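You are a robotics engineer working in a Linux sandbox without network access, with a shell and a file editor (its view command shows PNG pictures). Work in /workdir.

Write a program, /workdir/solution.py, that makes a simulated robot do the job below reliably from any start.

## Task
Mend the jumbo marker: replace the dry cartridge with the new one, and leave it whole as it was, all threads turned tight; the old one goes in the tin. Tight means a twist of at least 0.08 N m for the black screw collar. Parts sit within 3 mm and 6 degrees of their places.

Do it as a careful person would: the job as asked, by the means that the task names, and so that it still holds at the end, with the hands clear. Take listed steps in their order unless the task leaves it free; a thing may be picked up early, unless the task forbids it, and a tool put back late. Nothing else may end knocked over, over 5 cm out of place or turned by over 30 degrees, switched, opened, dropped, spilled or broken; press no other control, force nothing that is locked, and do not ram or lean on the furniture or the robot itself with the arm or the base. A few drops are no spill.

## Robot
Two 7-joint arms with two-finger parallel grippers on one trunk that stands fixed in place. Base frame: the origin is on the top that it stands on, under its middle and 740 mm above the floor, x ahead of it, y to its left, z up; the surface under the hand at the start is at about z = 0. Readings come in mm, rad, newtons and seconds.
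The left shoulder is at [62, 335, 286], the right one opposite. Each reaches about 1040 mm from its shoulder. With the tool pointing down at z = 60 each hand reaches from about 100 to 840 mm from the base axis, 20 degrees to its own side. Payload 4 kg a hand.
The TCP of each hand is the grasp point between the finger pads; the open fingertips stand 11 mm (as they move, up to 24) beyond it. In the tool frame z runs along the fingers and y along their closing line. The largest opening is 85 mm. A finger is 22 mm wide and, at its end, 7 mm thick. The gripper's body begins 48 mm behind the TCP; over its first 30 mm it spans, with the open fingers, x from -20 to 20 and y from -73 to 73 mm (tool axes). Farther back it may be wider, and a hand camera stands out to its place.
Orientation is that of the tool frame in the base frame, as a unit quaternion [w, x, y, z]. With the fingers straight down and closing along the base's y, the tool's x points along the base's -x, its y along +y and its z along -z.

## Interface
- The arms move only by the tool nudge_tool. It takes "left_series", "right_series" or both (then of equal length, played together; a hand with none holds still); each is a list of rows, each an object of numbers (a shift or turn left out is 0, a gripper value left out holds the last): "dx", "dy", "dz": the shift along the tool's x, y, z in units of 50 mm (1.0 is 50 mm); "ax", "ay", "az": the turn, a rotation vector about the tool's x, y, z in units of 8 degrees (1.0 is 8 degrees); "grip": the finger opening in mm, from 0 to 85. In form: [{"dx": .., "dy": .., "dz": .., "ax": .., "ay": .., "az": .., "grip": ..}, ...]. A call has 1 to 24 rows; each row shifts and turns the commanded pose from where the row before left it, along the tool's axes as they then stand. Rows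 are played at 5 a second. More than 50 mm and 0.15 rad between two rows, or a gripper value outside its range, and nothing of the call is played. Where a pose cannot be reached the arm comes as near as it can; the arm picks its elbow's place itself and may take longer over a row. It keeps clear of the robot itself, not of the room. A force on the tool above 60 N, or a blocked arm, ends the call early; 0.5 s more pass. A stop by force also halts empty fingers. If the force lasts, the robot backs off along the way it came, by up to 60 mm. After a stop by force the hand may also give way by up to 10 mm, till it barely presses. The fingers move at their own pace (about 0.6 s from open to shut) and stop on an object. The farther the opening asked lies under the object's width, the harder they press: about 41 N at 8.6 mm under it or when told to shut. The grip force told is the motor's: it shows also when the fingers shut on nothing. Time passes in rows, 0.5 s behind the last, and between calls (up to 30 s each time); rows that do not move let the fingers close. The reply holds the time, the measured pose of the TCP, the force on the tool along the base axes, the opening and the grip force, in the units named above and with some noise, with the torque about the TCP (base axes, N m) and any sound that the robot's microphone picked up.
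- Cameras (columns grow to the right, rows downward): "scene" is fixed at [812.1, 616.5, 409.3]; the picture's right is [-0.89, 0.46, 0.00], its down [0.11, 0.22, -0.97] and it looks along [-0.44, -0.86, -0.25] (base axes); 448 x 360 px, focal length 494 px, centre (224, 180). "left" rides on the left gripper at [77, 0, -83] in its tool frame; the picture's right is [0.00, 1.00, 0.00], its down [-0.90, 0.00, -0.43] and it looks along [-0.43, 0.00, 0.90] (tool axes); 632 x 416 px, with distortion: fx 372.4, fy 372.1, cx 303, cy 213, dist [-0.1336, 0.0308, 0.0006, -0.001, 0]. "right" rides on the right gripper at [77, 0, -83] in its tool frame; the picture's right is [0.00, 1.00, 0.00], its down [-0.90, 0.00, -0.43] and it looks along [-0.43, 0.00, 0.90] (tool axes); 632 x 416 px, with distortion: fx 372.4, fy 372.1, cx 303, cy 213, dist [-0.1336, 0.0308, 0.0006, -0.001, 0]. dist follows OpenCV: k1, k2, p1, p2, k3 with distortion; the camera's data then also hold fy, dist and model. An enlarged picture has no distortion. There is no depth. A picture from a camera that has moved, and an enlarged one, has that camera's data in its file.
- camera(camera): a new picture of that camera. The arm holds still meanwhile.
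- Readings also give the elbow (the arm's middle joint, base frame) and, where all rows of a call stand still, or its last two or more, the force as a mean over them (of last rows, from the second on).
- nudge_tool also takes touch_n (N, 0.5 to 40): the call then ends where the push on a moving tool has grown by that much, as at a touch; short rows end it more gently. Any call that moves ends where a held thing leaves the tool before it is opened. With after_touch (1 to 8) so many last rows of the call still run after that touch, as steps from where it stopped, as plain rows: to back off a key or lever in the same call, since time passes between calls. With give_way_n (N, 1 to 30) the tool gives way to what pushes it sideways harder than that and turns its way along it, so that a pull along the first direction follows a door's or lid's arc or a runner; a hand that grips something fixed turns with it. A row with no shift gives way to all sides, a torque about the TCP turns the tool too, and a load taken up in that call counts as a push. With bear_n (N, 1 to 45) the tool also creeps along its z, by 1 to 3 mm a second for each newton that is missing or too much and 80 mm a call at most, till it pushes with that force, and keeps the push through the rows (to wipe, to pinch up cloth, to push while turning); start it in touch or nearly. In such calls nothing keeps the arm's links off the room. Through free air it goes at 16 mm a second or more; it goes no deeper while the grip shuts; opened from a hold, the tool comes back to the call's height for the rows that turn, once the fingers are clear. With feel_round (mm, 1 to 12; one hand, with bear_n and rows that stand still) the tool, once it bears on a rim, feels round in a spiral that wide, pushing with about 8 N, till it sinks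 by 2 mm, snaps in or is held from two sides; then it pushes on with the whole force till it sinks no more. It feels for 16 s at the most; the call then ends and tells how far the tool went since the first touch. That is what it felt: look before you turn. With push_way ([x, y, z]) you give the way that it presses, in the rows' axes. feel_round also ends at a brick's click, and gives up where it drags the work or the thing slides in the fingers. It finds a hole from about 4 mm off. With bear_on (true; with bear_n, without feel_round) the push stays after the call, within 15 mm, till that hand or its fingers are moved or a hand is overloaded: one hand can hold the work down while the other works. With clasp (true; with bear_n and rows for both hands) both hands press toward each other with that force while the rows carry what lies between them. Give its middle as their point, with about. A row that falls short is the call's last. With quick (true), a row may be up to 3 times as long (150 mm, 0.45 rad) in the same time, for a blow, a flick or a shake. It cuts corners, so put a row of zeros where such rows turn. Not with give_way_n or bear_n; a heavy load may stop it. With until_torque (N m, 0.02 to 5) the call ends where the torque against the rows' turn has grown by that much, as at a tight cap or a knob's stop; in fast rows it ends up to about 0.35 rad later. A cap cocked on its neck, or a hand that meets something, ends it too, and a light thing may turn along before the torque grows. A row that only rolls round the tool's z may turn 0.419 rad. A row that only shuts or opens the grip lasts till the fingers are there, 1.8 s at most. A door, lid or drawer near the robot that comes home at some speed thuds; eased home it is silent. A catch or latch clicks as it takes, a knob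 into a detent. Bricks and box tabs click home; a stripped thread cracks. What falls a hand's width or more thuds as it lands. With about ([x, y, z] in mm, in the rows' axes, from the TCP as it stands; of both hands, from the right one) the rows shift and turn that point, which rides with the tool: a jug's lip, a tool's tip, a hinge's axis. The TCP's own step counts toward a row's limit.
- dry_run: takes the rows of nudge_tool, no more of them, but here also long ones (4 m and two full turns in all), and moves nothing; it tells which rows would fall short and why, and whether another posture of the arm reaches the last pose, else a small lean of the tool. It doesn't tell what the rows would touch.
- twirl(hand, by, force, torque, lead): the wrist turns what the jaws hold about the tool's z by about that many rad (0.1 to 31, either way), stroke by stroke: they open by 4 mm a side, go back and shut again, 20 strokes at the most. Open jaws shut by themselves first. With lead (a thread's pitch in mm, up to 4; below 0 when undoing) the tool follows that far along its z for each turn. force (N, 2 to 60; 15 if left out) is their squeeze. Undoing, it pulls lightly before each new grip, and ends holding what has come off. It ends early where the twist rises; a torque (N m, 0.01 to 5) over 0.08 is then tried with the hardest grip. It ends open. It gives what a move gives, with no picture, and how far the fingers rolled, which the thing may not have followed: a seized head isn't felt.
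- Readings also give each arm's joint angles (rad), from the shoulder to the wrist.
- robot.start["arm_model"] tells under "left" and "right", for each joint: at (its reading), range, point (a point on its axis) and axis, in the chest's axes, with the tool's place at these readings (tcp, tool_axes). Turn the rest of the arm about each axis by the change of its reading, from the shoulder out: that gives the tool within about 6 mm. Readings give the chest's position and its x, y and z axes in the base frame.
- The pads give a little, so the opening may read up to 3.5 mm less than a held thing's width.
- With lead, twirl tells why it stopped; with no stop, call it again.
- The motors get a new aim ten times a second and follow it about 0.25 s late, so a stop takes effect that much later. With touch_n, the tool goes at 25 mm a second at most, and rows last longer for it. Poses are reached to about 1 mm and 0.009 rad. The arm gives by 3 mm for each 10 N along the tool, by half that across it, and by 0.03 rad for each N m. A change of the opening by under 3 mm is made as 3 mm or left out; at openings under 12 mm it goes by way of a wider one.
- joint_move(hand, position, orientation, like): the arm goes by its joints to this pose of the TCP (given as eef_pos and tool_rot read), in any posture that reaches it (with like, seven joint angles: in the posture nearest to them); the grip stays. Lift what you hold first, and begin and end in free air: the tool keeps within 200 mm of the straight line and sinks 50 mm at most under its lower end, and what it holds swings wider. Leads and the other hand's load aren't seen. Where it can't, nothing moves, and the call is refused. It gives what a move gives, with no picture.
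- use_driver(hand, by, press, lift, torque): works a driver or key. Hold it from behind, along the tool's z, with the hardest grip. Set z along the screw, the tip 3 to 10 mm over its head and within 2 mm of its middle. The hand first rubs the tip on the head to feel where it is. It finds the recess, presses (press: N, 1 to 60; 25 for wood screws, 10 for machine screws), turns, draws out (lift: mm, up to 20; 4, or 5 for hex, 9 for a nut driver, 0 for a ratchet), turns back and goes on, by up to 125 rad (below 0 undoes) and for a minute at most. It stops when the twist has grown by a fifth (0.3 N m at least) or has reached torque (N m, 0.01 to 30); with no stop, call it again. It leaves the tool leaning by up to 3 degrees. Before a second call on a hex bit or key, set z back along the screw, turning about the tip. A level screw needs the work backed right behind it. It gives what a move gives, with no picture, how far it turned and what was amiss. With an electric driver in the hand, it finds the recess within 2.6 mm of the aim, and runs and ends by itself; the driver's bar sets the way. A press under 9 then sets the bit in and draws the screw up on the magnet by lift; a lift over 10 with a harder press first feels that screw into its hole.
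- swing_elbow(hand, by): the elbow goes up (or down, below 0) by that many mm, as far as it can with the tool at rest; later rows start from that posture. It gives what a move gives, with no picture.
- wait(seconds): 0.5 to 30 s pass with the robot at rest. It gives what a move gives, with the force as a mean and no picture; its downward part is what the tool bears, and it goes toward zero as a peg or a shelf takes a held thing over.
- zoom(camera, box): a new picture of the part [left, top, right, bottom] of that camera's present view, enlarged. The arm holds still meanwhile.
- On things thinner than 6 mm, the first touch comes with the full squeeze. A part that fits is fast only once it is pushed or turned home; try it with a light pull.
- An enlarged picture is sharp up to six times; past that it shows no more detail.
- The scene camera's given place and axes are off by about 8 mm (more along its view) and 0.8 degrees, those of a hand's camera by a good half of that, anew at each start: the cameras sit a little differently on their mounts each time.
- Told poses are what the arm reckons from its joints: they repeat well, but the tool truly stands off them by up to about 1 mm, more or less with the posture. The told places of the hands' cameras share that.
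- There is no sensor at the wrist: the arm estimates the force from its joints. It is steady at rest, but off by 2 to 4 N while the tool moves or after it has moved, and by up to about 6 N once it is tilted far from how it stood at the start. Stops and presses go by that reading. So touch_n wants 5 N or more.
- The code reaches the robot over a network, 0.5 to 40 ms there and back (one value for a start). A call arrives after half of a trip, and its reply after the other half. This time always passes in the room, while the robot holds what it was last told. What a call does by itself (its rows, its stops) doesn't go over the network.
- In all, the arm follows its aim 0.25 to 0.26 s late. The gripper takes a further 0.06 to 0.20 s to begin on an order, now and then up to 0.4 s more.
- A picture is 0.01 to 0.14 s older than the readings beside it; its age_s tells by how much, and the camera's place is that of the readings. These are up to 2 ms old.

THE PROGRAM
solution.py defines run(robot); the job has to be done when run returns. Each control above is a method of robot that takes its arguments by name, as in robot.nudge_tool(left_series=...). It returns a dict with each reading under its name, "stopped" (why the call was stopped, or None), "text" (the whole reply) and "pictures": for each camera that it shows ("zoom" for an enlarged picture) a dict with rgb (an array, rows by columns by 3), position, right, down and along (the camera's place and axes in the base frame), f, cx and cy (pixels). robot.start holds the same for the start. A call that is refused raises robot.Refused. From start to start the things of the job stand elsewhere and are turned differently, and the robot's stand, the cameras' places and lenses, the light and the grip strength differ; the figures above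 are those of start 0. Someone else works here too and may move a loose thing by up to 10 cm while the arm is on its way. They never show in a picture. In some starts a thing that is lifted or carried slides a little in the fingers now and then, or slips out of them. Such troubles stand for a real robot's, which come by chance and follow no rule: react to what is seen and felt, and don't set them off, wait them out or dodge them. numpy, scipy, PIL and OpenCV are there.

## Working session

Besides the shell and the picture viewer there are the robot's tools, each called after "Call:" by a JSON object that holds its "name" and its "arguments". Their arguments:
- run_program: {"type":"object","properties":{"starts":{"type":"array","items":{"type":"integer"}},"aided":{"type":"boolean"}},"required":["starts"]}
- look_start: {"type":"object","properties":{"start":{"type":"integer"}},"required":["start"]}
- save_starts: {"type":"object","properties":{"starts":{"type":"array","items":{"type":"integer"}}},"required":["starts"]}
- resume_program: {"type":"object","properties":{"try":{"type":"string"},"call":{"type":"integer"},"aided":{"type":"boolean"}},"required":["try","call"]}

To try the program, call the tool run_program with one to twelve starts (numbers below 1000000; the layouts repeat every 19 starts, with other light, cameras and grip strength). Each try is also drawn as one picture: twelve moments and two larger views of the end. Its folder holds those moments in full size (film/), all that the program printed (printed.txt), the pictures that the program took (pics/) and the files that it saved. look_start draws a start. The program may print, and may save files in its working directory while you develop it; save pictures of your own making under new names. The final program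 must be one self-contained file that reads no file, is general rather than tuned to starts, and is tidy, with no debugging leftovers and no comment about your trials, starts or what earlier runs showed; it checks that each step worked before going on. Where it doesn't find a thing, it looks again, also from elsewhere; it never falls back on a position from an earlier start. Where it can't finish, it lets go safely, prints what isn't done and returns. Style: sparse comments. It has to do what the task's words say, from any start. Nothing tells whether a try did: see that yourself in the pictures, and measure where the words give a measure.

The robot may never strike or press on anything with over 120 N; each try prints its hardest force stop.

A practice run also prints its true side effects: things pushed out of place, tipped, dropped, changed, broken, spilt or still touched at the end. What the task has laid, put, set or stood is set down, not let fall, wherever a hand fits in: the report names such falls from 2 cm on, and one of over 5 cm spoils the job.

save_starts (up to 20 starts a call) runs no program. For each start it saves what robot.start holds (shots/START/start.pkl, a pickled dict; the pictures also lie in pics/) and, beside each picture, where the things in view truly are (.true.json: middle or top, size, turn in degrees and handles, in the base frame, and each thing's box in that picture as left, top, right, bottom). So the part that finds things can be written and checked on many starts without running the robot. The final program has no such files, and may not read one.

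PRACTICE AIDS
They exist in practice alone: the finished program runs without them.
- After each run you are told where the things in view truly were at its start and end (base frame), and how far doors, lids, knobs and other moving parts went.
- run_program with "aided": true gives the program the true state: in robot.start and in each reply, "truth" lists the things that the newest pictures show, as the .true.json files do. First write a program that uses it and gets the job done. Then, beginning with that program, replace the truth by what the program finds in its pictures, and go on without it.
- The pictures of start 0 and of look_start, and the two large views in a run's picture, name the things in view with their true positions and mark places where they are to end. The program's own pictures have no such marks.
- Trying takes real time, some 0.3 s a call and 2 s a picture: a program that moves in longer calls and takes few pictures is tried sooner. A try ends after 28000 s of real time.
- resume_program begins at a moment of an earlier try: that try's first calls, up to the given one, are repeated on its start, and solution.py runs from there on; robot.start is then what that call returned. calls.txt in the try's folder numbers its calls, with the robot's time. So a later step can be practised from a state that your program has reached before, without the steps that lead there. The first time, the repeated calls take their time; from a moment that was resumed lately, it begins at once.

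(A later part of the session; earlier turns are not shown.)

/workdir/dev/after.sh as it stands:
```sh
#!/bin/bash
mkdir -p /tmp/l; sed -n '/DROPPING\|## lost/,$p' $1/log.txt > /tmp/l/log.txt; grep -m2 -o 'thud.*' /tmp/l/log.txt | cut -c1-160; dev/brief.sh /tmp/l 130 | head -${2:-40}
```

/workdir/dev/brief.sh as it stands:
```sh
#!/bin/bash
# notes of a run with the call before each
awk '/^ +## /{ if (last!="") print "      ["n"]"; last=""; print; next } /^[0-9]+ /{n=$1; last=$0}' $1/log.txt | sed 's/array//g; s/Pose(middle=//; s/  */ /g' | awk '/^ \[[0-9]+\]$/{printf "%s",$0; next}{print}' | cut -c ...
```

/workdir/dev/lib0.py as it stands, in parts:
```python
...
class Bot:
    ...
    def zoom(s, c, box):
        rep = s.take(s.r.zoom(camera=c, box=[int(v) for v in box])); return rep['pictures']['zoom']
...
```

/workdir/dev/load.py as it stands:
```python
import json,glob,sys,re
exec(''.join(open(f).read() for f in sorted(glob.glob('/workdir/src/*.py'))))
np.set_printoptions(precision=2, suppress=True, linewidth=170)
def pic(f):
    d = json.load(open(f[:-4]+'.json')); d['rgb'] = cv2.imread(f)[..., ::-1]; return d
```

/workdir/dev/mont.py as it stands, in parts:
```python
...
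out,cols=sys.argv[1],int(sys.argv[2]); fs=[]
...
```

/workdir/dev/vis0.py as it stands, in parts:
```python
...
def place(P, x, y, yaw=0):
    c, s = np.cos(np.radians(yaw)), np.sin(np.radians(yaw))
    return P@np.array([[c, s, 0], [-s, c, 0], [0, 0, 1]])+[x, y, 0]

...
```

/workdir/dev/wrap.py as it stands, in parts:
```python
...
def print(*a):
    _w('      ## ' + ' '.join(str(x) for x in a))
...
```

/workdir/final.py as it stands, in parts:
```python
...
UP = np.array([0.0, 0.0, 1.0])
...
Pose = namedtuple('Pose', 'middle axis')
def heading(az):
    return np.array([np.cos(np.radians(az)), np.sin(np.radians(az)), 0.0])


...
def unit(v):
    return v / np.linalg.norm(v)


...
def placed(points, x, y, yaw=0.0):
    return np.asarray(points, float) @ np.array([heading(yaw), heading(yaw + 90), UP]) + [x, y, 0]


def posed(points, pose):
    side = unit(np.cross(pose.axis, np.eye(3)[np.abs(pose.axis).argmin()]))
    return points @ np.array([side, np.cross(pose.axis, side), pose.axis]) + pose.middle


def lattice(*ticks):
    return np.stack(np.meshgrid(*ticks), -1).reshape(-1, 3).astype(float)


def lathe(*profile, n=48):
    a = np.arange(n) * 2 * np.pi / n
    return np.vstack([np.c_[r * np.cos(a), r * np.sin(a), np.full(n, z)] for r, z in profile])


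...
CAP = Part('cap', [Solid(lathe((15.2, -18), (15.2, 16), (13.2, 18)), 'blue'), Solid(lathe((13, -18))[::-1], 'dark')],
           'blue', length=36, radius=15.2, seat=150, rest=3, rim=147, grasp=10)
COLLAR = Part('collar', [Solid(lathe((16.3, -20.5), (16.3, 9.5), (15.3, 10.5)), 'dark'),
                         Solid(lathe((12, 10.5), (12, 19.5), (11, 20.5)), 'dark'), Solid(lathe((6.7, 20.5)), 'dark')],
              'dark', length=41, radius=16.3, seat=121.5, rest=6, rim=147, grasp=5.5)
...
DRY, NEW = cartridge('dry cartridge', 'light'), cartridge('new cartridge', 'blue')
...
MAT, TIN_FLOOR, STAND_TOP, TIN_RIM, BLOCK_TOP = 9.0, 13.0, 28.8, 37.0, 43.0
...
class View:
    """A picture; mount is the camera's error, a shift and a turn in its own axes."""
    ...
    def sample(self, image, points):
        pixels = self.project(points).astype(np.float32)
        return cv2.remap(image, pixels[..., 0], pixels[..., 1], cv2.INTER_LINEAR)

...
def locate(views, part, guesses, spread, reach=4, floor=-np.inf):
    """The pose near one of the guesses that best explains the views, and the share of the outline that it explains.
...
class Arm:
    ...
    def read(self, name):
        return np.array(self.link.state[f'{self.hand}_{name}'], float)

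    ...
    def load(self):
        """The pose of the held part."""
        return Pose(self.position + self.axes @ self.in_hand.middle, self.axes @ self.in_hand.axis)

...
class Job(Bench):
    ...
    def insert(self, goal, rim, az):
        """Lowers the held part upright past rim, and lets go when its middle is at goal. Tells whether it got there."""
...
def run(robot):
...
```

```bash
cd /workdir && sed -n '/^231 /,/^250 /p;/^274 /,$p' runs/027_start8/log.txt | cut -c1-330; echo; sed -n '/^343 /,$p' runs/027_start9/log.txt | cut -c1-300
```

```text
231 cam l
      ## refind new cartridge [0.64 0.15 0.03] 1.0
232 nud l t306 [460.3,102.7,211.1] az51.4 ln-0.0 F[-0.5,-1.7,1.5] Tz-0.08 w85.1 g0 oz379.3 oT0.05  >> the right wrist leant on something, up to 7 N | stops so far: 1
233 cam l
      ## refind new cartridge [-0.33 -0.07  0.03] 1.0
234 dry l
235 nud l t308 [459.8,102.7,211.3] az44.7 ln-0.1 F[-0.7,-1.2,0.4] Tz-0.26 w35.6 g0 oz379.3 oT0.03  >> the right wrist leant on something, up to 7 N | stops so far: 1
236 nud l t309 [459.5,102.3,154.8] az44.7 ln-0.1 F[-0.3,-0.8,2.2] Tz-0.17 w35.6 g0 oz379.3 oT0.04  >> the right wrist leant on something, up to 7 N | stops so far: 1
237 nud l t311 [459.9,102.9,114.7] az44.7 ln-0.1 F[-1.9,-2.0,1.6] Tz-0.13 w35.6 g0 oz379.3 oT0.03 touch=8 >> the right wrist leant on something, up to 7 N | stops so far: 1
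238 nud l t311 [459.9,102.8,115.1] az44.7 ln-0.1 F[-1.9,-2.1,1.7] Tz-0.12 w35.6 g0 oz379.3 oT0.04  >> the right wrist leant on something, up to 7 N | stops so far: 1
239 nud l t312 [460.0,102.8,115.1] az44.7 ln-0.1 F[-1.9,-2.2,1.7] Tz-0.13 w19.5 g39 oz379.3 oT0.04  >> the right wrist leant on something, up to 7 N | stops so far: 1
240 nud l t314 [460.0,102.1,140.4] az44.7 ln-0.1 F[0.6,-1.2,1.8] Tz-0.18 w19.5 g39 oz379.3 oT0.03  >> the right wrist leant on something, up to 7 N | stops so far: 1   {NEW(459,101,90,105,0)}
241 dry l
242 dry l
243 nud l t315 [459.6,102.7,246.3] az44.7 ln-0.1 F[0.0,-0.7,-0.2] Tz-0.1 w19.5 g38 oz379.3 oT0.04  >> the right wrist leant on something, up to 8 N | stops so far: 1   {NEW(459,102,196,105,0)}
244 nud l t321 [544.2,162.8,245.5] az-135.1 ln-47.6 F[0.4,0.7,-1.1] Tz-0.27 w19.5 g38 oz379.3 oT0.01  >> the right wrist leant on something, up to 9 N | stops so far: 1   {NEW(572,189,213,-67,48)}
245 nud l t322 [564.9,177.8,245.1] az-89.7 ln-59.8 F[2.9,1.4,1.0] Tz-0.03 w19.5 g39 oz379.3 oT0.04  >> the right wrist leant on something, up to 8 N | stops so far: 1   {NEW(565,222,221,-16,60)}
246 nud l t324 [565.2,178.0,101.9] az-89.8 ln-59.8 F[0.5,-0.5,0.6] Tz-0.22 w19.5 g39 oz379.3 oT0.04  >> the left upper arm leant on something, up to 13 N | stops so far: 1   {NEW(565,222,78,-16,60) LEAF(172,-28,133,89,0)}
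247 nud l t327 [565.5,177.2,67.2] az-89.8 ln-60.0 F[0.3,-1.6,0.6] Tz-0.27 w19.5 g40 oz379.4 oT0.04 touch=6.0 >> the left upper arm leant on something, up to 16 N | stops so far: 1 | stopped in row 15 (left hand): the force on the tool changed by as much as was asked; the commanded pose now lies on the row's line, as far along as
248 nud l t328 [565.5,177.2,67.3] az-89.8 ln-60.0 F[0.8,-1.2,0.7] Tz-0.17 w33.7 g0 oz379.4 oT0.05  >> the right wrist leant on something, up to 6 N | stops so far: 1   {NEW(566,219,19,-1,90)}
249 nud l t329 [564.8,177.9,92.4] az-89.8 ln-60.0 F[-0.1,1.1,-0.5] Tz-0.24 w33.7 g0 oz379.4 oT0.04  >> the right wrist leant on something, up to 6 N | stops so far: 1
      ## lost new cartridge [565.37 219.61  42.66]
250 nud l t331 [565.9,177.3,92.5] az-89.8 ln-60.0 F[1.5,-0.3,-0.6] Tz-0.09 w36.3 g0 oz379.4 oT0.06  >> the right wrist leant on something, up to 6 N | stops so far: 1
274 cam l
      ## refind new cartridge [ 0.23 -0.5  -0.  ] 0.9203539823008849
275 dry l
276 nud l t362 [567.0,266.4,210.0] az89.3 ln-45.4 F[-2.3,-3.7,0.9] Tz-0.04 w36.0 g0 oz379.4 oT0.06  >> the right wrist leant on something, up to 9 N | stops so far: 1
277 nud l t364 [566.9,266.0,61.8] az89.5 ln-45.5 F[-0.6,-3.3,2.7] Tz-0.42 w36.0 g0 oz379.4 oT0.06  >> the right wrist leant on something, up to 6 N | stops so far: 1
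278 nud l t364 [566.5,266.2,62.0] az89.5 ln-45.3 F[-0.5,-3.1,1.5] Tz-0.43 w36.0 g0 oz379.4 oT0.05  >> the right wrist leant on something, up to 6 N | stops so far: 1
279 nud l t365 [567.0,267.3,62.4] az89.5 ln-45.3 F[-1.3,-2.5,1.6] Tz-0.19 w36.0 g0 oz379.4 oT0.05  >> the right wrist leant on something, up to 6 N | stops so far: 1
280 nud l t367 [566.9,266.6,34.7] az89.4 ln-45.4 F[-2.2,-2.9,1.7] Tz-0.04 w36.0 g0 oz379.4 oT0.04 touch=8 >> the right wrist leant on something, up to 6 N | stops so far: 1
281 nud l t368 [567.1,265.3,34.5] az89.5 ln-45.3 F[-1.4,-1.9,1.1] Tz-0.15 w36.0 g0 oz379.4 oT0.07  >> the right wrist leant on something, up to 6 N | stops so far: 1
282 nud l t368 [566.8,266.9,34.5] az89.5 ln-45.3 F[-2.3,-2.3,2.0] Tz-0.02 w36.0 g0 oz379.4 oT0.04  >> the right wrist leant on something, up to 6 N | stops so far: 1
283 nud l t370 [566.8,266.5,35.1] az89.6 ln-45.4 F[-0.9,-1.3,5.2] Tz-0.2 w19.5 g39 oz379.4 oT0.02  >> the right wrist leant on something, up to 6 N | stops so far: 1
284 nud l t371 [566.1,266.3,58.9] az89.4 ln-45.3 F[-0.1,-3.3,0.1] Tz-0.34 w19.5 g39 oz379.4 oT0.04  >> the right wrist leant on something, up to 6 N | stops so far: 1   {NEW(565,219,42,-1,90)}
285 nud l t373 [566.4,267.5,269.5] az89.5 ln-45.3 F[-1.0,-3.3,-0.3] Tz-0.33 w19.5 g39 oz379.4 oT0.05  >> the right wrist leant on something, up to 7 N | stops so far: 1   {NEW(566,220,253,-1,90)}
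286 nud l t376 [461.6,90.0,271.0] az15.1 ln-45.0 F[1.1,-2.3,1.5] Tz-0.53 w19.5 g38 oz379.4 oT0.06  >> the right wrist leant on something, up to 6 N | stops so far: 1   {NEW(416,78,254,-75,90)}
287 cam l
      ## board [-0.97 -0.05  0.04] [0.84 0.  ]
288 nud l t378 [484.9,171.6,272.6] az15.5 ln-44.1 F[-0.9,-3.1,1.1] Tz-0.42 w19.5 g39 oz379.4 oT0.03  >> left hand out of reach, approached as far as the arm can: row 3 (row 3: joint 6 at its end (1 is at the shoulder); short by 28.0 mm and 0.017 rad) | the right wrist leant on something, up to 5 N | stops so far: 1   {NEW(439,15
289 nud l t379 [485.4,175.0,272.4] az15.5 ln-44.1 F[0.5,-4.1,1.0] Tz-0.66 w19.5 g39 oz379.4 oT0.04  >> left hand out of reach, approached as far as the arm can: row 1 (row 1: joint 6 at its end (1 is at the shoulder); short by 11.0 mm and 0.017 rad) | the right wrist leant on something, up to 4 N | stops so far: 1   {NEW(440,162
290 nud l t380 [487.2,179.0,272.5] az16.1 ln-44.0 F[0.2,-2.5,-0.7] Tz-0.58 w19.5 g39 oz379.4 oT0.04  >> left hand out of reach, approached as far as the arm can: row 1 (row 1: joint 6 at its end (1 is at the shoulder); short by 10.0 mm and 0.017 rad) | the right wrist leant on something, up to 5 N | stops so far: 1   {NEW(442,16
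291 nud l t380 [487.2,182.0,273.0] az15.9 ln-44.0 F[-0.4,-3.6,-1.3] Tz-0.58 w19.5 g39 oz379.4 oT0.04  >> left hand out of reach, approached as far as the arm can: row 1 (row 1: joint 6 at its end (1 is at the shoulder); short by 8.0 mm and 0.017 rad) | the right wrist leant on something, up to 5 N | stops so far: 1   {NEW(442,16
      ## Stopped: the left hand did not get to [490.0, 201.0, 270.0]. Not done: fit the new cartridge, fit the nib, fit the collar, fit the cap.
292 dry l
293 nud l t383 [376.2,266.9,243.9] az-268.5 ln-45.9 F[-1.7,-4.8,0.5] Tz-0.06 w19.5 g39 oz379.4 oT0.02  >> the right wrist leant on something, up to 8 N | stops so far: 1   {NEW(377,219,228,0,90)}
294 nud l t384 [379.1,287.5,245.2] az-269.8 ln-45.6 F[-3.3,-5.2,0.6] Tz0.04 w19.5 g39 oz379.4 oT0.04  >> the right wrist leant on something, up to 5 N | stops so far: 1   {NEW(379,240,229,-1,90)}
295 nud l t386 [379.0,286.7,66.6] az90.0 ln-45.5 F[-1.8,-3.3,0.5] Tz-0.1 w19.5 g38 oz379.4 oT0.03  >> the right wrist leant on something, up to 5 N | stops so far: 1   {NEW(379,239,50,-1,90)}
296 nud l t389 [379.9,287.1,35.2] az90.0 ln-45.5 F[-0.9,-2.3,3.2] Tz-0.25 w19.5 g39 oz379.4 oT0.06 touch=6.0 >> the right wrist leant on something, up to 5 N | stops so far: 1 | stopped in row 13 (left hand): the force on the tool changed by as much as was asked; the commanded pose now lies on the row's line, as far along as the
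297 nud l t390 [379.9,287.1,35.1] az90.0 ln-45.5 F[-0.7,-2.6,2.5] Tz-0.27 w33.7 g0 oz379.4 oT0.04  >> the right wrist leant on something, up to 5 N | stops so far: 1   {NEW(380,239,19,0,90)}
298 nud l t391 [379.5,287.0,60.5] az-269.9 ln-45.5 F[-0.1,-3.8,-0.8] Tz-0.23 w33.7 g0 oz379.4 oT0.04  >> the right wrist leant on something, up to 6 N | stops so far: 1
299 nud l t392 [379.6,287.1,60.2] az90.0 ln-45.4 F[0.1,-3.7,-1.0] Tz-0.23 w49.5 g0 oz379.4 oT0.03  >> the right wrist leant on something, up to 5 N | stops so far: 1
300 nud l t393 [379.3,287.9,269.8] az-269.8 ln-45.2 F[-1.1,-5.0,0.7] Tz-0.23 w49.5 g0 oz379.4 oT0.05  >> the right wrist leant on something, up to 6 N | stops so far: 1
301 nud r t394 [381.5,-517.7,379.4] az-75.2 ln-30.9 F[1.6,-1.0,-2.1] Tz0.04 w65.7 g0 oz270.1 oT-0.25  >> the right wrist leant on something, up to 6 N | stops so far: 1
302 nud r t395 [382.3,-517.5,381.0] az-75.1 ln-31.0 F[1.6,-0.2,-1.9] Tz0.04 w65.7 g0 oz270.1 oT-0.24  >> the right wrist leant on something, up to 41 N | stops so far: 2 | stopped in row 1 (right hand): the arm was blocked; the commanded pose is now the measured one

343 cam r
      ## inspect cap [-0.11  0.01  0.13] [ 1.74 -0.27] 0.6289592760180995
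344 nud l t546 [431.7,-1.0,186.2] az15.4 ln-0.1 F[-0.1,0.1,8.5] Tz-0.07 w29.9 g41 oz81.6 oT-0.14    {NEW(431,-1,74,88,0) NIB(431,-1,138,88,1) COL(431,-1,122,-151,0) CAP(431,-1,174,-98,180) BAR(430,-1,63,88,0)}
345 nud l t546 [431.5,-1.4,186.0] az14.9 ln0.2 F[-0.9,1.4,16.2] Tz-0.15 w29.9 g41 oz81.6 oT-0.09    {NIB(431,-2,138,88,1) BAR(431,-1,63,88,0)}
346 nud l t547 [431.9,-1.6,185.4] az14.9 ln0.1 F[-0.9,0.7,23.5] Tz-0.15 w29.9 g41 oz81.5 oT-0.02    {NEW(431,-1,74,88,1) NIB(431,-2,137,88,1) CAP(431,-2,173,-98,180)}
347 nud l t548 [431.3,-1.5,182.1] az14.9 ln0.3 F[0.2,1.5,25.8] Tz-0.17 w29.7 g40 oz81.5 oT0.02    {NEW(431,-1,74,89,0) NIB(431,-2,137,90,0) COL(430,-1,122,-151,0) CAP(430,-1,173,-95,180) BAR(430,-1,63,88,0)}
348 nud l t549 [431.5,-1.9,182.6] az14.9 ln0.4 F[1.0,-0.4,1.3] Tz-0.11 w29.7 g40 oz81.7 oT-0.01 touch=6.0 >> stopped in row 3 (left hand): the force on the tool changed by as much as was asked; the commanded pose now lies on the row's line, as far along as the tool got   {NEW(430,-1,74,89,0) NIB(431
349 cam l
      ## inspect cap [-0.04 -0.13  4.12] [0.66 0.  ] 0.6513157894736842
350 nud l t550 [431.1,-1.3,185.0] az14.9 ln0.4 F[1.0,-1.4,-0.6] Tz-0.03 w29.7 g40 oz81.8 oT-0.02    {NIB(431,-2,138,90,0) CAP(430,-1,176,-95,180)}
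351 nud l t550 [432.7,-1.1,185.0] az14.9 ln0.4 F[0.8,-0.7,-0.1] Tz0.06 w29.7 g39 oz81.8 oT0.01    {COL(431,-1,122,-151,0) CAP(432,-1,176,-95,180)}
352 nud l t551 [431.8,-1.9,185.8] az14.9 ln0.4 F[0.7,0.2,-0.6] Tz0.1 w29.7 g39 oz81.7 oT0.0    {CAP(431,-2,177,-95,180)}
353 nud l t552 [431.8,-0.7,186.1] az14.9 ln0.4 F[2.1,-0.7,-0.3] Tz0.01 w29.7 g39 oz81.7 oT0.0    {CAP(431,-1,178,-95,180)}
354 nud l t553 [431.8,-0.6,182.6] az14.9 ln0.4 F[0.3,-0.1,1.2] Tz0.01 w29.7 g39 oz81.7 oT-0.03 touch=6.0 >> stopped in row 3 (left hand): the force on the tool changed by as much as was asked; the commanded pose now lies on the row's line, as far along as the tool got   {CAP(431,-1,174,-95,180)}
355 cam l
356 cam r
      ## inspect cap [ 0.8   0.38 -1.35] [ 0.99 -1.19] 0.6484018264840182
357 nud l t554 [432.4,-1.7,182.3] az14.9 ln0.6 F[-0.7,1.5,7.4] Tz-0.05 w29.7 g40 oz81.5 oT-0.01    {NEW(431,-1,74,89,1) NIB(431,-2,138,90,1) COL(431,-2,122,-151,1) CAP(431,-2,174,-95,180) BAR(431,-1,63,88,1)}
358 nud l t554 [431.9,-1.9,182.1] az15.1 ln0.2 F[-1.0,2.0,13.0] Tz-0.08 w29.7 g39 oz81.4 oT-0.01    {NEW(430,-1,74,89,1) NIB(431,-3,138,90,1) COL(430,-2,122,-151,1) BAR(430,-1,63,88,1)}
359 nud l t555 [432.0,-1.9,182.0] az15.1 ln0.4 F[-0.7,2.1,20.0] Tz-0.07 w29.7 g40 oz81.4 oT0.0    {NIB(431,-3,137,90,1) COL(431,-2,122,-151,1)}
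360 nud l t556 [431.5,-2.1,182.1] az15.2 ln0.2 F[-0.3,2.1,27.4] Tz-0.08 w29.7 g40 oz81.4 oT0.03    {NIB(430,-3,137,90,1) COL(430,-2,122,-151,1) CAP(431,-2,173,-95,180)}
      ## Stopped: the left hand did not get to [431.0, -1.0, 178.0]. Not done: fit the cap.
361 dry l
362 nud l t557 [428.2,-0.5,197.5] az14.9 ln-0.6 F[1.6,0.2,-1.2] Tz0.01 w29.7 g39 oz81.7 oT-0.05    {NEW(430,-1,74,89,0) NIB(431,-2,138,90,0) COL(431,-1,122,-151,0) CAP(427,0,189,-95,179) BAR(431,-1,63,88,0)}
363 nud l t561 [543.1,59.0,196.6] az-215.0 ln0.9 F[1.7,-2.0,-0.4] Tz-0.2 w29.7 g39 oz81.6 oT-0.07    {NIB(430,-2,138,90,0) CAP(544,58,188,35,180) BAR(430,-1,63,88,0)}
364 nud l t561 [545.3,58.8,209.6] az-214.4 ln0.1 F[0.9,0.6,-1.7] Tz-0.11 w29.7 g39 oz81.6 oT-0.11    {CAP(546,58,201,36,180)}
365 nud l t563 [545.7,58.1,67.6] az-214.4 ln0.0 F[0.3,0.6,0.2] Tz-0.3 w29.3 g38 oz81.6 oT-0.1    {CAP(547,58,59,39,180)}
366 nud l t566 [545.8,58.5,35.9] az-214.4 ln0.1 F[0.8,-0.3,-0.1] Tz-0.06 w29.3 g38 oz81.6 oT-0.1 touch=6.0 >> stopped in row 14 (left hand): the force on the tool changed by as much as was asked; the commanded pose now lies on the row's line, as far along as the tool got   {CAP(547,58,27,39,180)}
367 nud l t567 [545.8,58.5,35.7] az-214.4 ln0.1 F[1.0,-0.3,-0.5] Tz-0.07 w44.4 g0 oz81.7 oT-0.07 
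368 nud l t568 [545.6,58.7,61.4] az-214.4 ln0.1 F[0.7,-0.5,-1.2] Tz-0.21 w44.4 g0 oz81.7 oT-0.08 
369 nud l t569 [545.6,58.7,61.2] az-214.4 ln0.1 F[0.7,-0.5,-1.2] Tz-0.22 w60.5 g0 oz81.7 oT-0.07 
370 nud l t571 [545.1,58.4,270.6] az-214.4 ln0.0 F[0.1,-1.4,-0.7] Tz-0.27 w60.5 g0 oz81.7 oT-0.06 
371 nud r t572 [432.7,-8.8,81.6] az-75.0 ln-80.3 F[-0.1,0.5,-0.5] Tz-0.07 w49.5 g0 oz269.8 oT-0.27    {NIB(430,-1,138,91,0) COL(430,-1,122,-151,0)}
372 nud r t573 [450.7,-76.8,93.1] az-75.0 ln-80.3 F[0.5,-0.1,0.7] Tz0.03 w49.5 g0 oz270.0 oT-0.27 
373 nud r t574 [459.0,-106.0,113.1] az-75.1 ln-80.2 F[-1.1,0.7,-0.7] Tz-0.2 w49.5 g0 oz269.8 oT-0.28 
```

```bash
cd /workdir && grep -c "leant" runs/02[4-7]*/log.txt; ls runs/027_start8/pics | grep zoom | head; ls runs/027_start9/pics | grep "zoom.png"; ls runs/027_start1/pics | grep "zoom.png"; ls runs/027_start17/pics | grep "zoom.png"; cat dev/mont.py; dev/after.sh runs/027_start1 12;  dev/after.sh runs/027_start4 14
```

```text
runs/024_start17/log.txt:0
runs/024_start2/log.txt:0
runs/024_start22/log.txt:0
runs/025_start1/log.txt:0
runs/025_start2/log.txt:0
runs/025_start3/log.txt:0
runs/025_start4/log.txt:0
runs/025_start5/log.txt:0
runs/025_start6/log.txt:0
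runs/025_start7/log.txt:0
runs/025_start8/log.txt:0
runs/026_start6/log.txt:0
runs/027_start1/log.txt:1
runs/027_start10/log.txt:3
runs/027_start17/log.txt:0
runs/027_start2/log.txt:1
runs/027_start3/log.txt:83
runs/027_start4/log.txt:1
runs/027_start6/log.txt:4
runs/027_start7/log.txt:1
runs/027_start8/log.txt:57
runs/027_start9/log.txt:0
246_zoom.json
246_zoom.png
250_zoom.json
250_zoom.png
256_zoom.json
256_zoom.png
260_zoom.json
260_zoom.png
293_zoom.json
293_zoom.png
340_zoom.png
344_zoom.png
348_zoom.png
352_zoom.png
066_zoom.png
071_zoom.png
076_zoom.png
081_zoom.png
235_zoom.png
239_zoom.png
244_zoom.png
248_zoom.png
import sys,cv2,numpy as np,glob
out,cols=sys.argv[1],int(sys.argv[2]); fs=[]
for a in sys.argv[3:]: fs+=sorted(glob.glob(a))
W=min(632,int(__import__("os").environ.get("MW",1500))//cols);H=int(W*416/632)
t=[]
for f in fs:
    im=cv2.imread(f); s=min(W/im.shape[1],H/im.shape[0]); im=cv2.resize(im,None,fx=s,fy=s,interpolation=cv2.INTER_AREA)
    c=np.zeros((H,W,3),np.uint8); c[:im.shape[0],:im.shape[1]]=im[:H,:W]
    cv2.putText(c,f.split('/')[-1][:-4],(4,14),0,0.5,(0,255,255),1); t.append(c)
while len(t)%cols: t.append(np.zeros((H,W,3),np.uint8))
cv2.imwrite(out,np.vstack([np.hstack(t[i:i+cols]) for i in range(0,len(t),cols)]))
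 ## DROPPING tilted cap
 [41] ## lost cap [477. 53.9 209.9]
 [51] ## spotted cap 0.81684566 [555. 159.4 24.2] 164
 [59] ## examined ([555.42, 159.78, 24.75]), axis=([-0.97, 0.24, -0.01])) 1.0
 [67] ## votes [3.81 3.43] ([555.56, 159.75, 24.57]), axis=([-0.97, 0.24, -0.02])) 0.9144385026737968
 [70] ## board [ 0.08 -0.03 0.07] [0.61 0.81]
 [80] ## sight collar [ 0.46 0.49 -0.27] 0.5673076923076923
 [111] ## inspect collar [ 0.58 -0.14 0.38] [ 0.21 -0.1 ] 0.7295918367346939
 [121] ## sight nib [ 0.45 -0.3 0.08] 0.954954954954955
 [133] ## inspect nib [-0.03 0.28 0.48] [-1.04 0.49] 0.9242424242424242
 [136] ## inspect nib [ 0.04 -0.1 0.74] [-1.69 0.26] 0.5454545454545454
 [145] ## sight dry cartridge [ 0.45 -0.17 -0.22] 0.7941176470588235
thud   {NIB(447,66,27,92,0)}
 ## lost dry cartridge [432.6 0.5 175.5]
 [123] ## sight dry cartridge [ 1.18 -0.74 20.65] 0.8736263736263736
 [126] ## sight dry cartridge [ 1.19 -0.76 20.65] 0.8736263736263736
 [137] ## inspect dry cartridge [-0.21 0.59 0.36] [-0.07 0.04] 0.5862068965517241
 [141] ## inspect dry cartridge [-0.01 -0.01 0.41] [-0.02 0.26] 0.6323529411764706
 [148] ## tin 0.59005994 [ 462. -210.5 36. ] 92
 [150] ## tin 0.56055456 [ 460.5 -207. 36. ] 88
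 [159] ## tin 0.8361422 [ 461.5 -211. 36. ] 92
 [160] ## in tin ([ 461.06, -205.98, 30.68]), axis=([-0.3 , 0.95, -0. ])) 0.848
 [163] ## refind new cartridge [-0.35 0.1 0.01] 0.8607594936708861
 [173] ## board [0.2 0.19 0.05] [0.84 1. ]
 [185] ## inspect new cartridge [-0.38 0.25 0.87] [-0.76 0.23] 0.7635467980295566
 [189] ## inspect new cartridge [-0.66 0.27 0.12] [-0.77 0.41] 0.8202247191011236
 [199] ## sight new cartridge [ 1.13 0.09 33.74] 0.8625
```

```bash
cd /workdir && MW=1600 python3 dev/mont.py v/m.png 4 runs/027_start8/pics/2{46,50,56,60}_zoom.png "runs/027_start9/pics/*zoom.png" "runs/027_start1/pics/*zoom.png" "runs/027_start17/pics/*zoom.png"; ls runs/027_start8/pics/*zoom.png; grep -B12 "lost dry" runs/027_start4/log.txt | cut -c1-260
```

```text
runs/027_start8/pics/246_zoom.png
runs/027_start8/pics/250_zoom.png
runs/027_start8/pics/256_zoom.png
runs/027_start8/pics/260_zoom.png
runs/027_start8/pics/293_zoom.png
runs/027_start8/pics/297_zoom.png
runs/027_start8/pics/302_zoom.png
runs/027_start8/pics/306_zoom.png
108 nud l t177 [476.7,170.1,82.1] az14.7 ln0.2 F[-1.3,1.2,-1.3] Tz-0.12 w27.8 g0 oz81.2 oT0.13 
109 nud l t179 [476.9,170.3,210.4] az14.7 ln0.2 F[-0.9,0.5,-2.1] Tz-0.04 w27.8 g0 oz81.2 oT0.12 
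110 nud l t180 [430.8,0.9,210.0] az14.8 ln0.2 F[-1.3,0.8,0.2] Tz-0.09 w49.6 g0 oz81.2 oT0.14 
111 cam l
112 cam r
      ## sight dry cartridge [ 1.2   0.36 -0.8 ] 0.76
113 nud l t182 [431.9,1.2,209.9] az14.8 ln-0.0 F[-0.6,0.6,0.0] Tz-0.14 w35.5 g0 oz81.2 oT0.12 
114 nud l t182 [432.5,0.9,160.8] az14.8 ln0.0 F[-0.5,1.6,-0.3] Tz-0.04 w35.5 g0 oz81.2 oT0.13 
115 nud l t184 [431.5,1.1,137.7] az14.8 ln-0.1 F[1.3,2.2,0.1] Tz0.09 w35.5 g0 oz81.2 oT0.15 touch=8
116 nud l t185 [431.6,1.1,138.1] az14.8 ln-0.0 F[1.4,2.2,0.3] Tz0.09 w35.5 g0 oz81.2 oT0.14 
117 nud l t186 [431.6,1.1,138.2] az14.8 ln-0.0 F[1.5,2.2,0.3] Tz0.06 w19.6 g39 oz81.2 oT0.18 
118 nud l t188 [432.6,0.5,175.5] az14.8 ln0.1 F[0.0,1.5,2.2] Tz0.08 w0.0 g31 oz81.2 oT0.09  >> stopped in row 9 (left hand): the held thing left the tool; the commanded pose is now the measured one   {DRY(431,-1,95,89,1)}
      ## lost dry cartridge [432.6   0.5 175.5]
```

View /workdir/v/m.png

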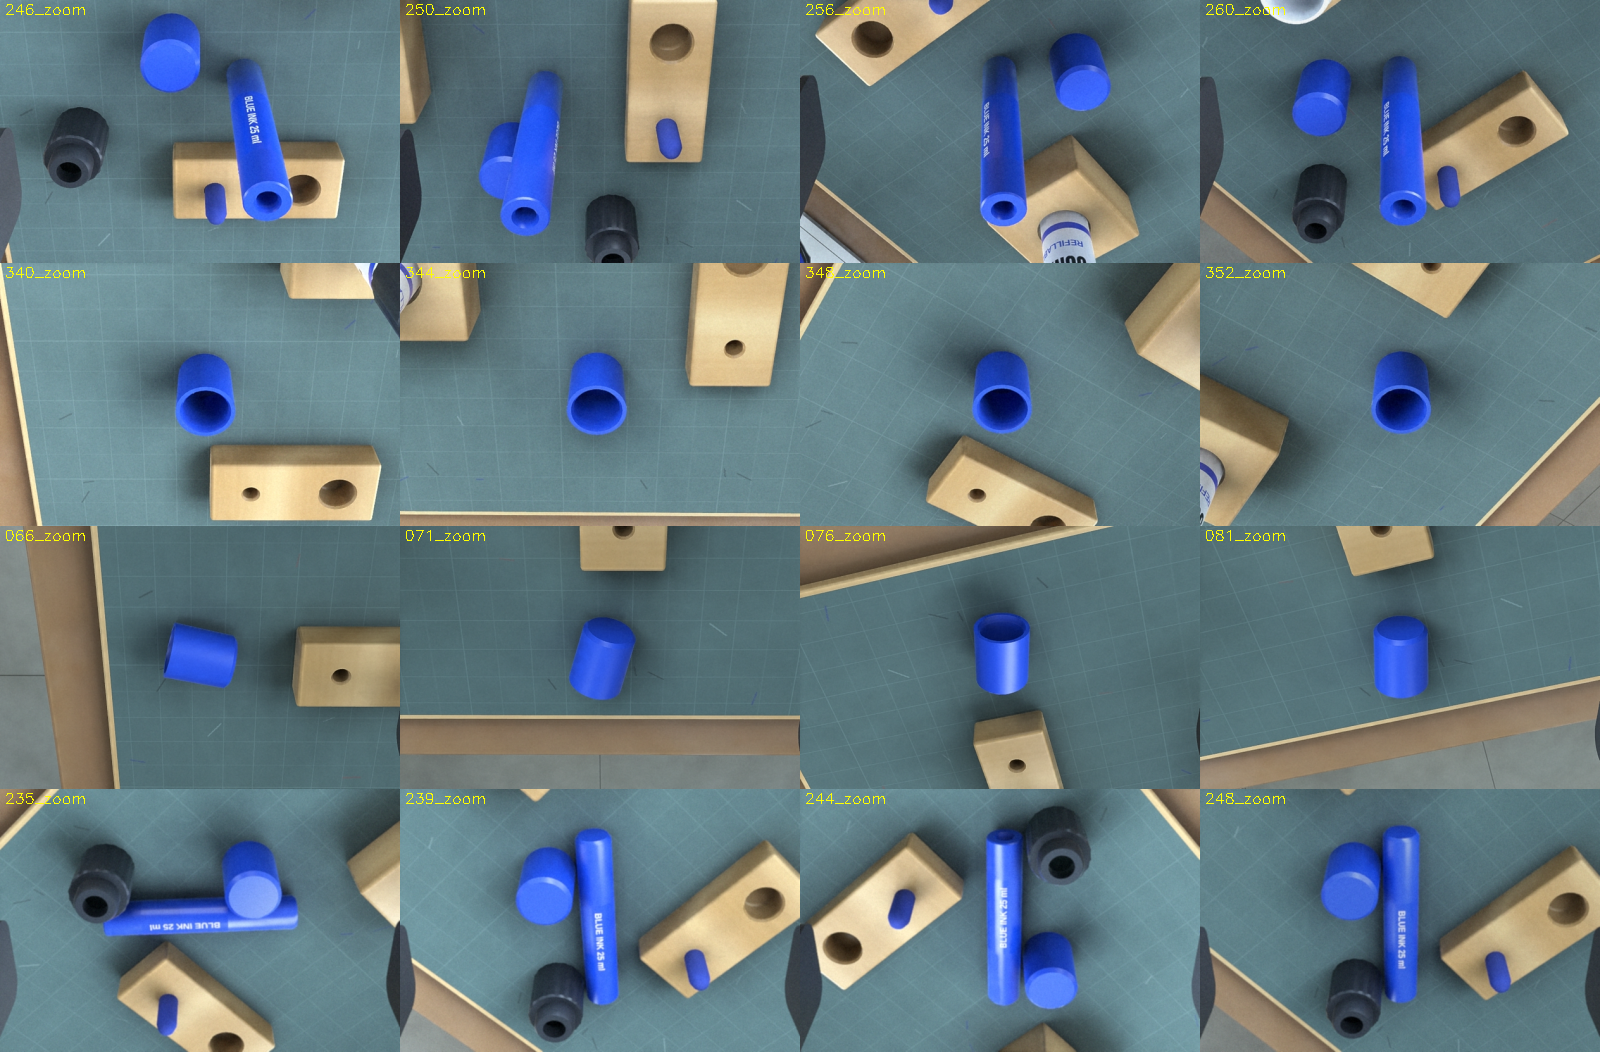

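```bash
cd /workdir && ls runs/027_start7/pics/*png | sed -n '34,44p' | tr '\n' ' '; for s in 1 3 17 9; do grep -n -B1 "in tin" runs/027_start$s/log.txt | head -1; done; cat > dev/pics.py <<'EOF'
import glob, re
def picmap(run):
    fs = [f for f in sorted(glob.glob(run + '/pics/*.png'))][3:]; out = {}
    for l in open(run + '/log.txt'):
        m = re.match(r'(\d+) (cam|zoo) ', l)
        if m: out[int(m[1])] = fs[len(out)]
    return out
EOF
python3 - <<'EOF'
import sys,re,subprocess; sys.path.insert(0,'dev'); from pics import picmap
fs=[picmap('runs/027_start7')[k] for k in (151,197)]
for s in (1,3,17,9,8,10,4):
    L=open(f'runs/027_start{s}/log.txt').read().split('\n'); i=[k for k,l in enumerate(L) if 'in tin' in l][0]
    fs.append(picmap(f'runs/027_start{s}')[int(L[i-1].split()[0])])
print(fs); subprocess.run(['python3','dev/mont.py','v/m.png','3',*fs])
EOF
```

```text
runs/027_start7/pics/188_zoom.png runs/027_start7/pics/191_left.png runs/027_start7/pics/192_zoom.png runs/027_start7/pics/195_left.png runs/027_start7/pics/196_zoom.png runs/027_start7/pics/201_left.png runs/027_start7/pics/205_left.png runs/027_start7/pics/209_left.png runs/027_start7/pics/212_left.png runs/027_start7/pics/213_zoom.png runs/027_start7/pics/216_left.png 218-194 cam r
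176-157 cam r
183-164 cam r
176-157 cam r
['runs/027_start7/pics/177_left.png', 'runs/027_start7/pics/226_left.png', 'runs/027_start1/pics/225_right.png', 'runs/027_start3/pics/183_right.png', 'runs/027_start17/pics/191_right.png', 'runs/027_start9/pics/183_right.png', 'runs/027_start8/pics/199_right.png', 'runs/027_start10/pics/220_right.png', 'runs/027_start4/pics/187_right.png']
```

View /workdir/v/m.png

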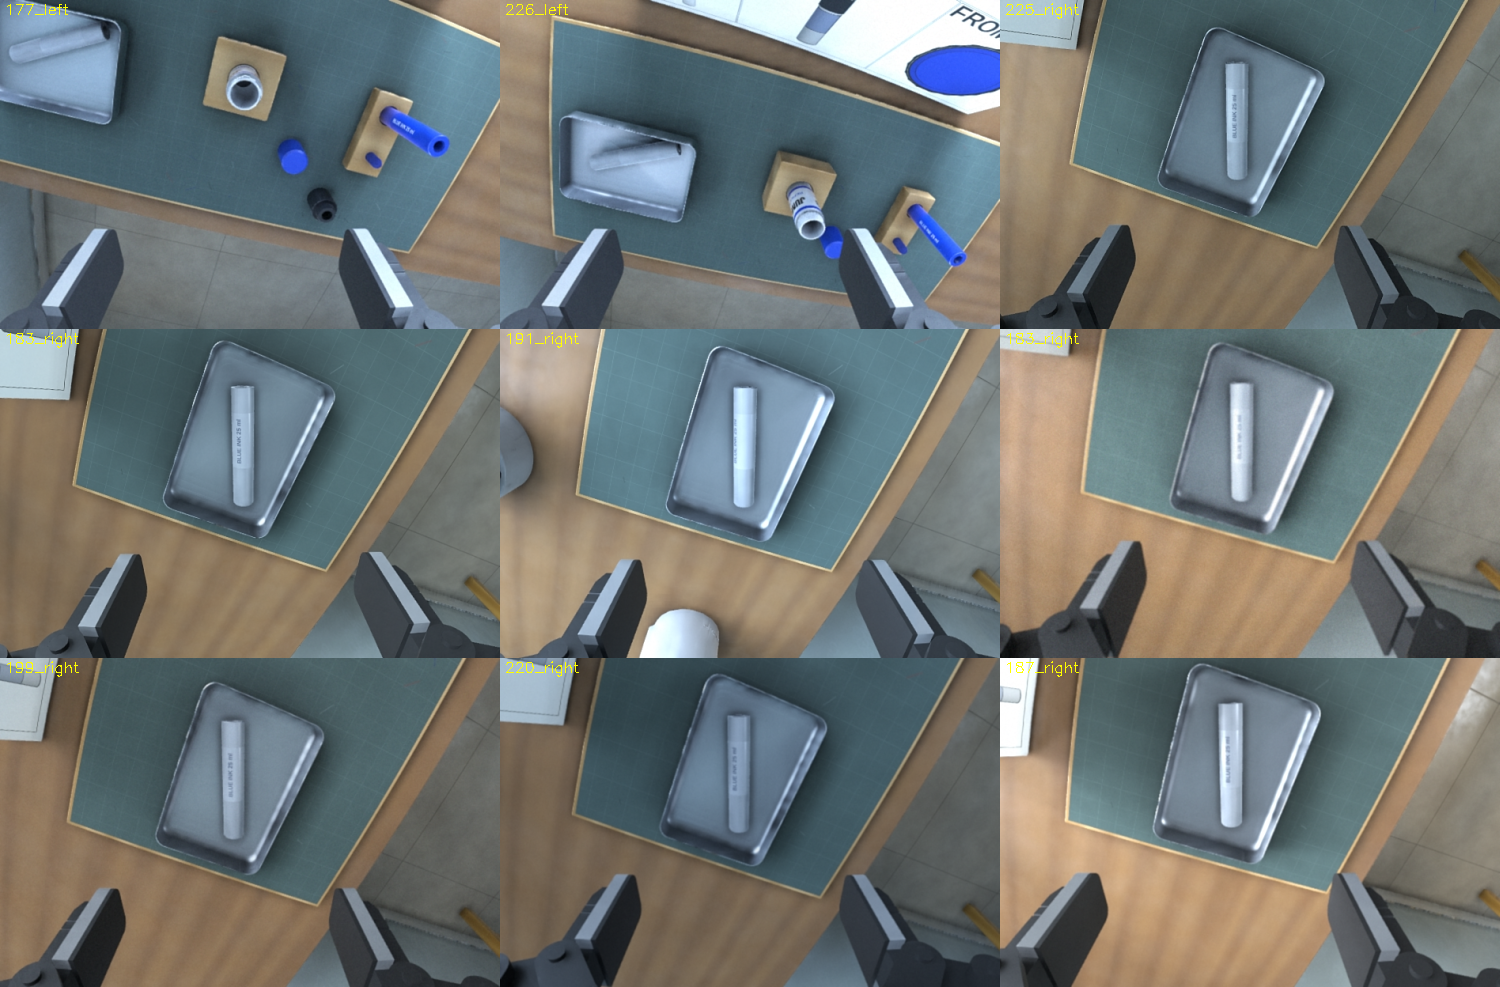

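```bash
cd /workdir && cat > dev/t_mouth.py <<'EOF'
exec(open('dev/load.py').read())
sys.path.insert(0,'dev'); from pics import picmap
def mounts(run):
    M={}
    for l in open(run+'/log.txt'):
        m = re.match(r'\s+## (survey|right) \[([^]]*)\]', l)
        if m: M['l' if m[1]=='survey' else 'r']=np.array(m[2].split(),float)[:6]
    return M
def hollow(view, part, pose):
    total = 0.0
    for solid in part.solids:
        points = posed(solid.points, pose)
        if np.ptp(solid.points[:, 2]) == 0 and unit(np.cross(points[1] - points[0], points[2] - points[1])) @ unit(view.place - points[0]) > 0.3:
            radius, z = np.hypot(*solid.points[0, :2]), solid.points[0, 2]
            hole, lip = (np.median(view.sample(view.rgb.sum(2), posed(lathe((r, z)), pose)[None])) for r in (radius / 2, radius + 1.3))
            total += 1 - hole / lip
            return total
    return None
cases=[('027_start8',NEW,(246,250,256,260),Pose(np.array([459.66,102.69,66.05]),UP)),
('027_start8',NEW,(293,297,302,306),Pose(np.array([565.84,219.71,19.73]),np.array([0.01,1,0]))),
('027_start9',CAP,(340,344,348,352),Pose(np.array([504.22,97.14,27.4]),UP)),
('027_start1',CAP,(66,71,76,81),Pose(np.array([555.56,159.75,24.57]),unit(np.array([-0.97,0.24,-0.02])))),
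('027_start17',NEW,(235,239,244,248),Pose(np.array([508.42,80.43,18.63]),unit(np.array([1,0.06,0])))),
('027_start10',COLLAR,None,Pose(np.array([472.2,50.51,29.2]),UP)),
('025_start2',CAP,None,Pose(np.array([545,73,27.]),UP)),
('025_start7',DRY,None,Pose(np.array([434.65,-91.37,18.94]),unit(np.array([-.88,.48,0])))),
]
for run,part,ks,pose in cases:
    run='runs/'+run; fs=[f'{run}/pics/{k:03d}_zoom.png' for k in ks] if ks else sorted(glob.glob(run+'/pics/*zoom.png'))[:4]
    M=mounts(run)['r' if part is DRY else 'l']; views=[View(pic(f),M) for f in fs]
    print(run,part.name)
    for side in (1,-1):
        p,m=locate(views,part,[Pose(pose.middle,side*pose.axis)],(3,3,3,3,3,5))
        print('  ',side,round(m,2),p.middle,[None if (h:=hollow(v,part,p)) is None else round(float(h),2) for v in views],
              [None if (h:=hollow(v,part,locate([v],part,[p],(2,2,1,1,1,3))[0])) is None else round(float(h),2) for v in views])
import time
for s,f in ((1,225),(3,183),(17,191),(9,183),(8,199),(10,220),(4,187),(1,0),(3,0),(17,0),(9,0),(8,0),(10,0),(4,0)):
    run=f'runs/027_start{s}'; f=f'{run}/pics/{f:03d}_right.png' if f else picmap(run)[2]
    v=View(pic(f),mounts(run)['r']); place,yaw=(np.array([247,-120,0.]),45) if s==17 else (np.array([460,-210,0.]),90)
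    t=time.time()
    g=[Pose(placed((a,b,TIN_FLOOR+10),*place[:2],yaw),heading(yaw+turn)) for a,b,turn in lattice((-12,12),range(-36,37,12),range(-40,41,20))]
    p,m=locate([v],DRY,g,(8,8,.5,1,1,12),9); print(f,p.middle,p.axis,round(m,2),round(time.time()-t,1))
EOF
python3 dev/t_mouth.py
```

```text
runs/027_start8 new cartridge
   1 0.74 [459.66 102.66  65.11] [0.64, 0.51, 0.73, 0.47] [0.67, 0.47, 0.71, 0.5]
   -1 0.79 [459.68 102.67  66.08] [None, None, None, None] [None, None, None, None]
runs/027_start8 new cartridge
   1 0.68 [565.86 219.69  19.76] [None, None, None, -0.02] [None, None, None, 0.03]
   -1 0.69 [565.85 219.97  19.76] [0.02, None, -0.02, None] [0.24, None, 0.13, None]
runs/027_start9 cap
   1 1.0 [504.23  97.14  29.43] [None, None, None, None] [None, None, None, None]
   -1 0.98 [504.23  97.14  27.3 ] [0.68, 0.55, 0.71, 0.72] [0.69, 0.56, 0.71, 0.71]
runs/027_start1 cap
   1 0.91 [555.56 159.75  24.59] [None, None, 0.43, None] [None, None, 0.43, None]
   -1 0.74 [556.99 159.43  24.51] [None, -0.03, None, -0.0] [None, -0.04, None, -0.01]
runs/027_start17 new cartridge
   1 0.66 [508.43  80.42  18.63] [None, None, -0.25, None] [None, None, 0.16, None]
   -1 0.64 [508.97  80.46  18.59] [None, -0.0, None, 0.01] [None, -0.01, None, 0.01]
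runs/027_start10 collar
   1 0.07 [469.21  50.59  30.45] [-0.02, 0.0, 0.01, 0.01] [-0.01, 0.0, 0.02, 0.01]
   -1 0.1 [470.88  49.95  35.69] [None, None, None, None] [None, None, None, None]
runs/025_start2 cap
   1 1.0 [544.33  73.4   26.61] [None, None, None, None] [None, None, None, None]
   -1 0.65 [544.32  73.4   24.71] [-0.13, 0.02, 0.01, 0.0] [-0.13, 0.02, 0.02, 0.01]
runs/025_start7 dry cartridge
   1 0.84 [434.9  -91.39  18.75] [0.18, None] [0.21, None]
   -1 0.87 [431.86 -90.22  19.73] [None, None] [None, None]
runs/027_start1/pics/225_right.png [ 459.08 -205.95   23.  ] [-0.38  0.93  0.  ] 0.91 0.6
runs/027_start3/pics/183_right.png [ 460.23 -212.71   22.87] [-0.38  0.92  0.01] 1.0 0.5
runs/027_start17/pics/191_right.png [ 247.99 -120.67   23.09] [0.43 0.9  0.  ] 0.92 0.5
runs/027_start9/pics/183_right.png [ 459.63 -222.29   23.15] [-0.32  0.95 -0.  ] 0.79 0.5
runs/027_start8/pics/199_right.png [ 459.09 -206.81   22.96] [-0.37  0.93  0.01] 0.96 0.5
runs/027_start10/pics/220_right.png [ 460.61 -209.24   22.87] [-0.37  0.93  0.01] 0.94 0.6
runs/027_start4/pics/187_right.png [ 460.81 -205.82   22.92] [-0.3   0.95  0.01] 0.95 0.6
runs/027_start1/pics/002_right.png [ 498.5  -226.82   23.01] [-0.  1. -0.] 0.46 0.5
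runs/027_start3/pics/002_right.png [ 416.33 -224.69   23.  ] [-0.  1. -0.] 0.48 0.5Traceback (most recent call last):
  File "/workdir/dev/t_mouth.py", line 38, in <module>
    run=f'runs/027_start{s}'; f=f'{run}/pics/{f:03d}_right.png' if f else picmap(run)[2]
                                                                          ~~~~~~~~~~~^^^
KeyError: 2
```

```bash
cd /workdir && dev/after.sh runs/027_start10 14; grep -B9 -m1 "## lost" runs/027_start10/log.txt | cut -c1-250; grep -c "## lost" runs/027*/log.txt; grep -h "## lost" runs/027_start3/log.txt;  dev/after.sh runs/027_start3 14
```

```text
thud   {CAP(501,81,27,91,0)}
thud   {COL(472,51,30,-136,0) CAP(504,84,27,89,0)}
 ## lost cap [500.2 79.6 209.5]
 [48] ## spotted cap 0.9032655 [503.2 80.1 24.2] 4
 [56] ## examined ([501.31, 80.53, 26.61]), axis=([-0., 0., 1.])) 1.0
 [64] ## votes [4. 2.55] ([501.31, 80.47, 26.58]), axis=([-0., -0., 1.])) 1.0
 [67] ## board [ 0.12 -0.18 0.12] [0.62 0.82]
 [79] ## sight collar [-0.9 -0.22 0.27] 0.5440251572327044
 [108] ## inspect collar [-0.37 -0.32 1.5 ] [-0.2 0.15] 0.6868686868686869
 [120] ## sight nib [-0.73 -0.17 0.34] 1.0
 [130] ## inspect nib [-0.06 0.31 0.24] [-1.26 -0.19] 1.0
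 [134] ## inspect nib [0.03 0.04 0.23] [-1.7 -0.61] 0.9710144927536232
 [145] ## sight dry cartridge [-0.91 -0.37 0.3 ] 0.8014705882352942
 [157] ## sight dry cartridge [-0.72 -0.29 31.26] 0.865
 [167] ## inspect dry cartridge [-0.08 -0.02 0.2 ] [-0.47 0.38] 0.6476683937823834
 [171] ## inspect dry cartridge [-0.08 -0.01 -0.04] [-0.56 0.26] 0.6373056994818653
30 nud l t45 [429.2,-0.3,209.6] az15.1 ln0.1 F[-0.4,0.3,1.3] Tz0.15 w46.4 g0 oz81.5 oT0.4 
31 nud l t46 [429.4,-0.5,200.1] az15.1 ln0.0 F[0.7,0.5,1.8] Tz0.27 w46.4 g0 oz81.5 oT0.4 
32 nud l t48 [428.9,-0.5,159.5] az15.1 ln0.0 F[0.7,-0.3,1.6] Tz0.35 w46.4 g0 oz81.5 oT0.39 touch=8
33 nud l t49 [429.0,-0.4,159.9] az15.1 ln0.1 F[0.6,-0.3,1.6] Tz0.35 w46.4 g0 oz81.5 oT0.4 
34 nud l t50 [429.1,-0.5,160.0] az15.1 ln0.1 F[0.7,-0.5,2.0] Tz0.34 w29.6 g44 oz81.5 oT0.38 
35 nud l t53 [428.9,-1.0,190.4] az15.1 ln0.1 F[1.1,0.3,0.8] Tz-0.05 w29.6 g45 oz81.5 oT0.05  >> heard: pop   {CAP(429,-1,181,90,0)}
36 dry l
37 nud l t54 [429.2,-0.3,210.2] az15.1 ln0.1 F[-0.1,0.3,0.7] Tz0.09 w29.6 g45 oz81.5 oT0.05    {CAP(429,0,200,90,0)}
38 nud l t55 [500.2,79.6,209.5] az15.1 ln-0.1 F[0.7,-1.0,0.2] Tz0.27 w29.6 g0 oz81.5 oT0.07    {CAP(500,80,196,90,0)}
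      ## lost cap [500.2  79.6 209.5]
runs/027_start1/log.txt:1
runs/027_start10/log.txt:2
runs/027_start17/log.txt:1
runs/027_start2/log.txt:1
runs/027_start3/log.txt:1
runs/027_start4/log.txt:3
runs/027_start6/log.txt:1
runs/027_start7/log.txt:1
runs/027_start8/log.txt:2
runs/027_start9/log.txt:1
      ## lost collar [505.6  81.5 210.9]
thud, thud   {COL(600,111,26,-23,90) CAP(502,71,27,90,0)}
thud, thud, thud, thud   {COL(574,-557,-723,62,90)}
 ## DROPPING tilted collar
 [243] ## lost collar [505.6 81.5 210.9]
 [253] ## spotted collar 0.36457583 [498.6 77. 25.3] 36
 [261] ## examined ([502.32, 76.5 , 23.89]), axis=([ 0.44, 0.9 , -0. ])) 0.15671641791044777
 ## spotted collar 0.294995 [498.6 87. 25.3] 4
 [266] ## spotted collar 0.3630508 [498.6 79.5 25.3] 28
 [274] ## examined ([504.96, 73.26, 28.45]), axis=([-0.01, 1. , 0.04])) 0.18315018315018314
 ## spotted collar 0.3402694 [418.6 -8. 25.3] 124
 [282] ## examined ([430.13, -1.8 , 65.51]), axis=([-0.06, 0.07, -1. ])) 0.32517482517482516
 [286] ## spotted collar 0.37922552 [502.52 79.81 25.3 ] 36
 [294] ## examined ([505.64, 73.02, 29.43]), axis=([0.06, 1. , 0.05])) 0.1709090909090909
 ## spotted collar 0.29618296 [ 447.52 -172.69 25.3 ] 92
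 [298] ## spotted collar 0.4173552 [500.41 77.31 25.3 ] 144
 [306] ## examined ([505.01, 74.87, 26.54]), axis=([0.01, 1. , 0. ])) 0.15613382899628253
```

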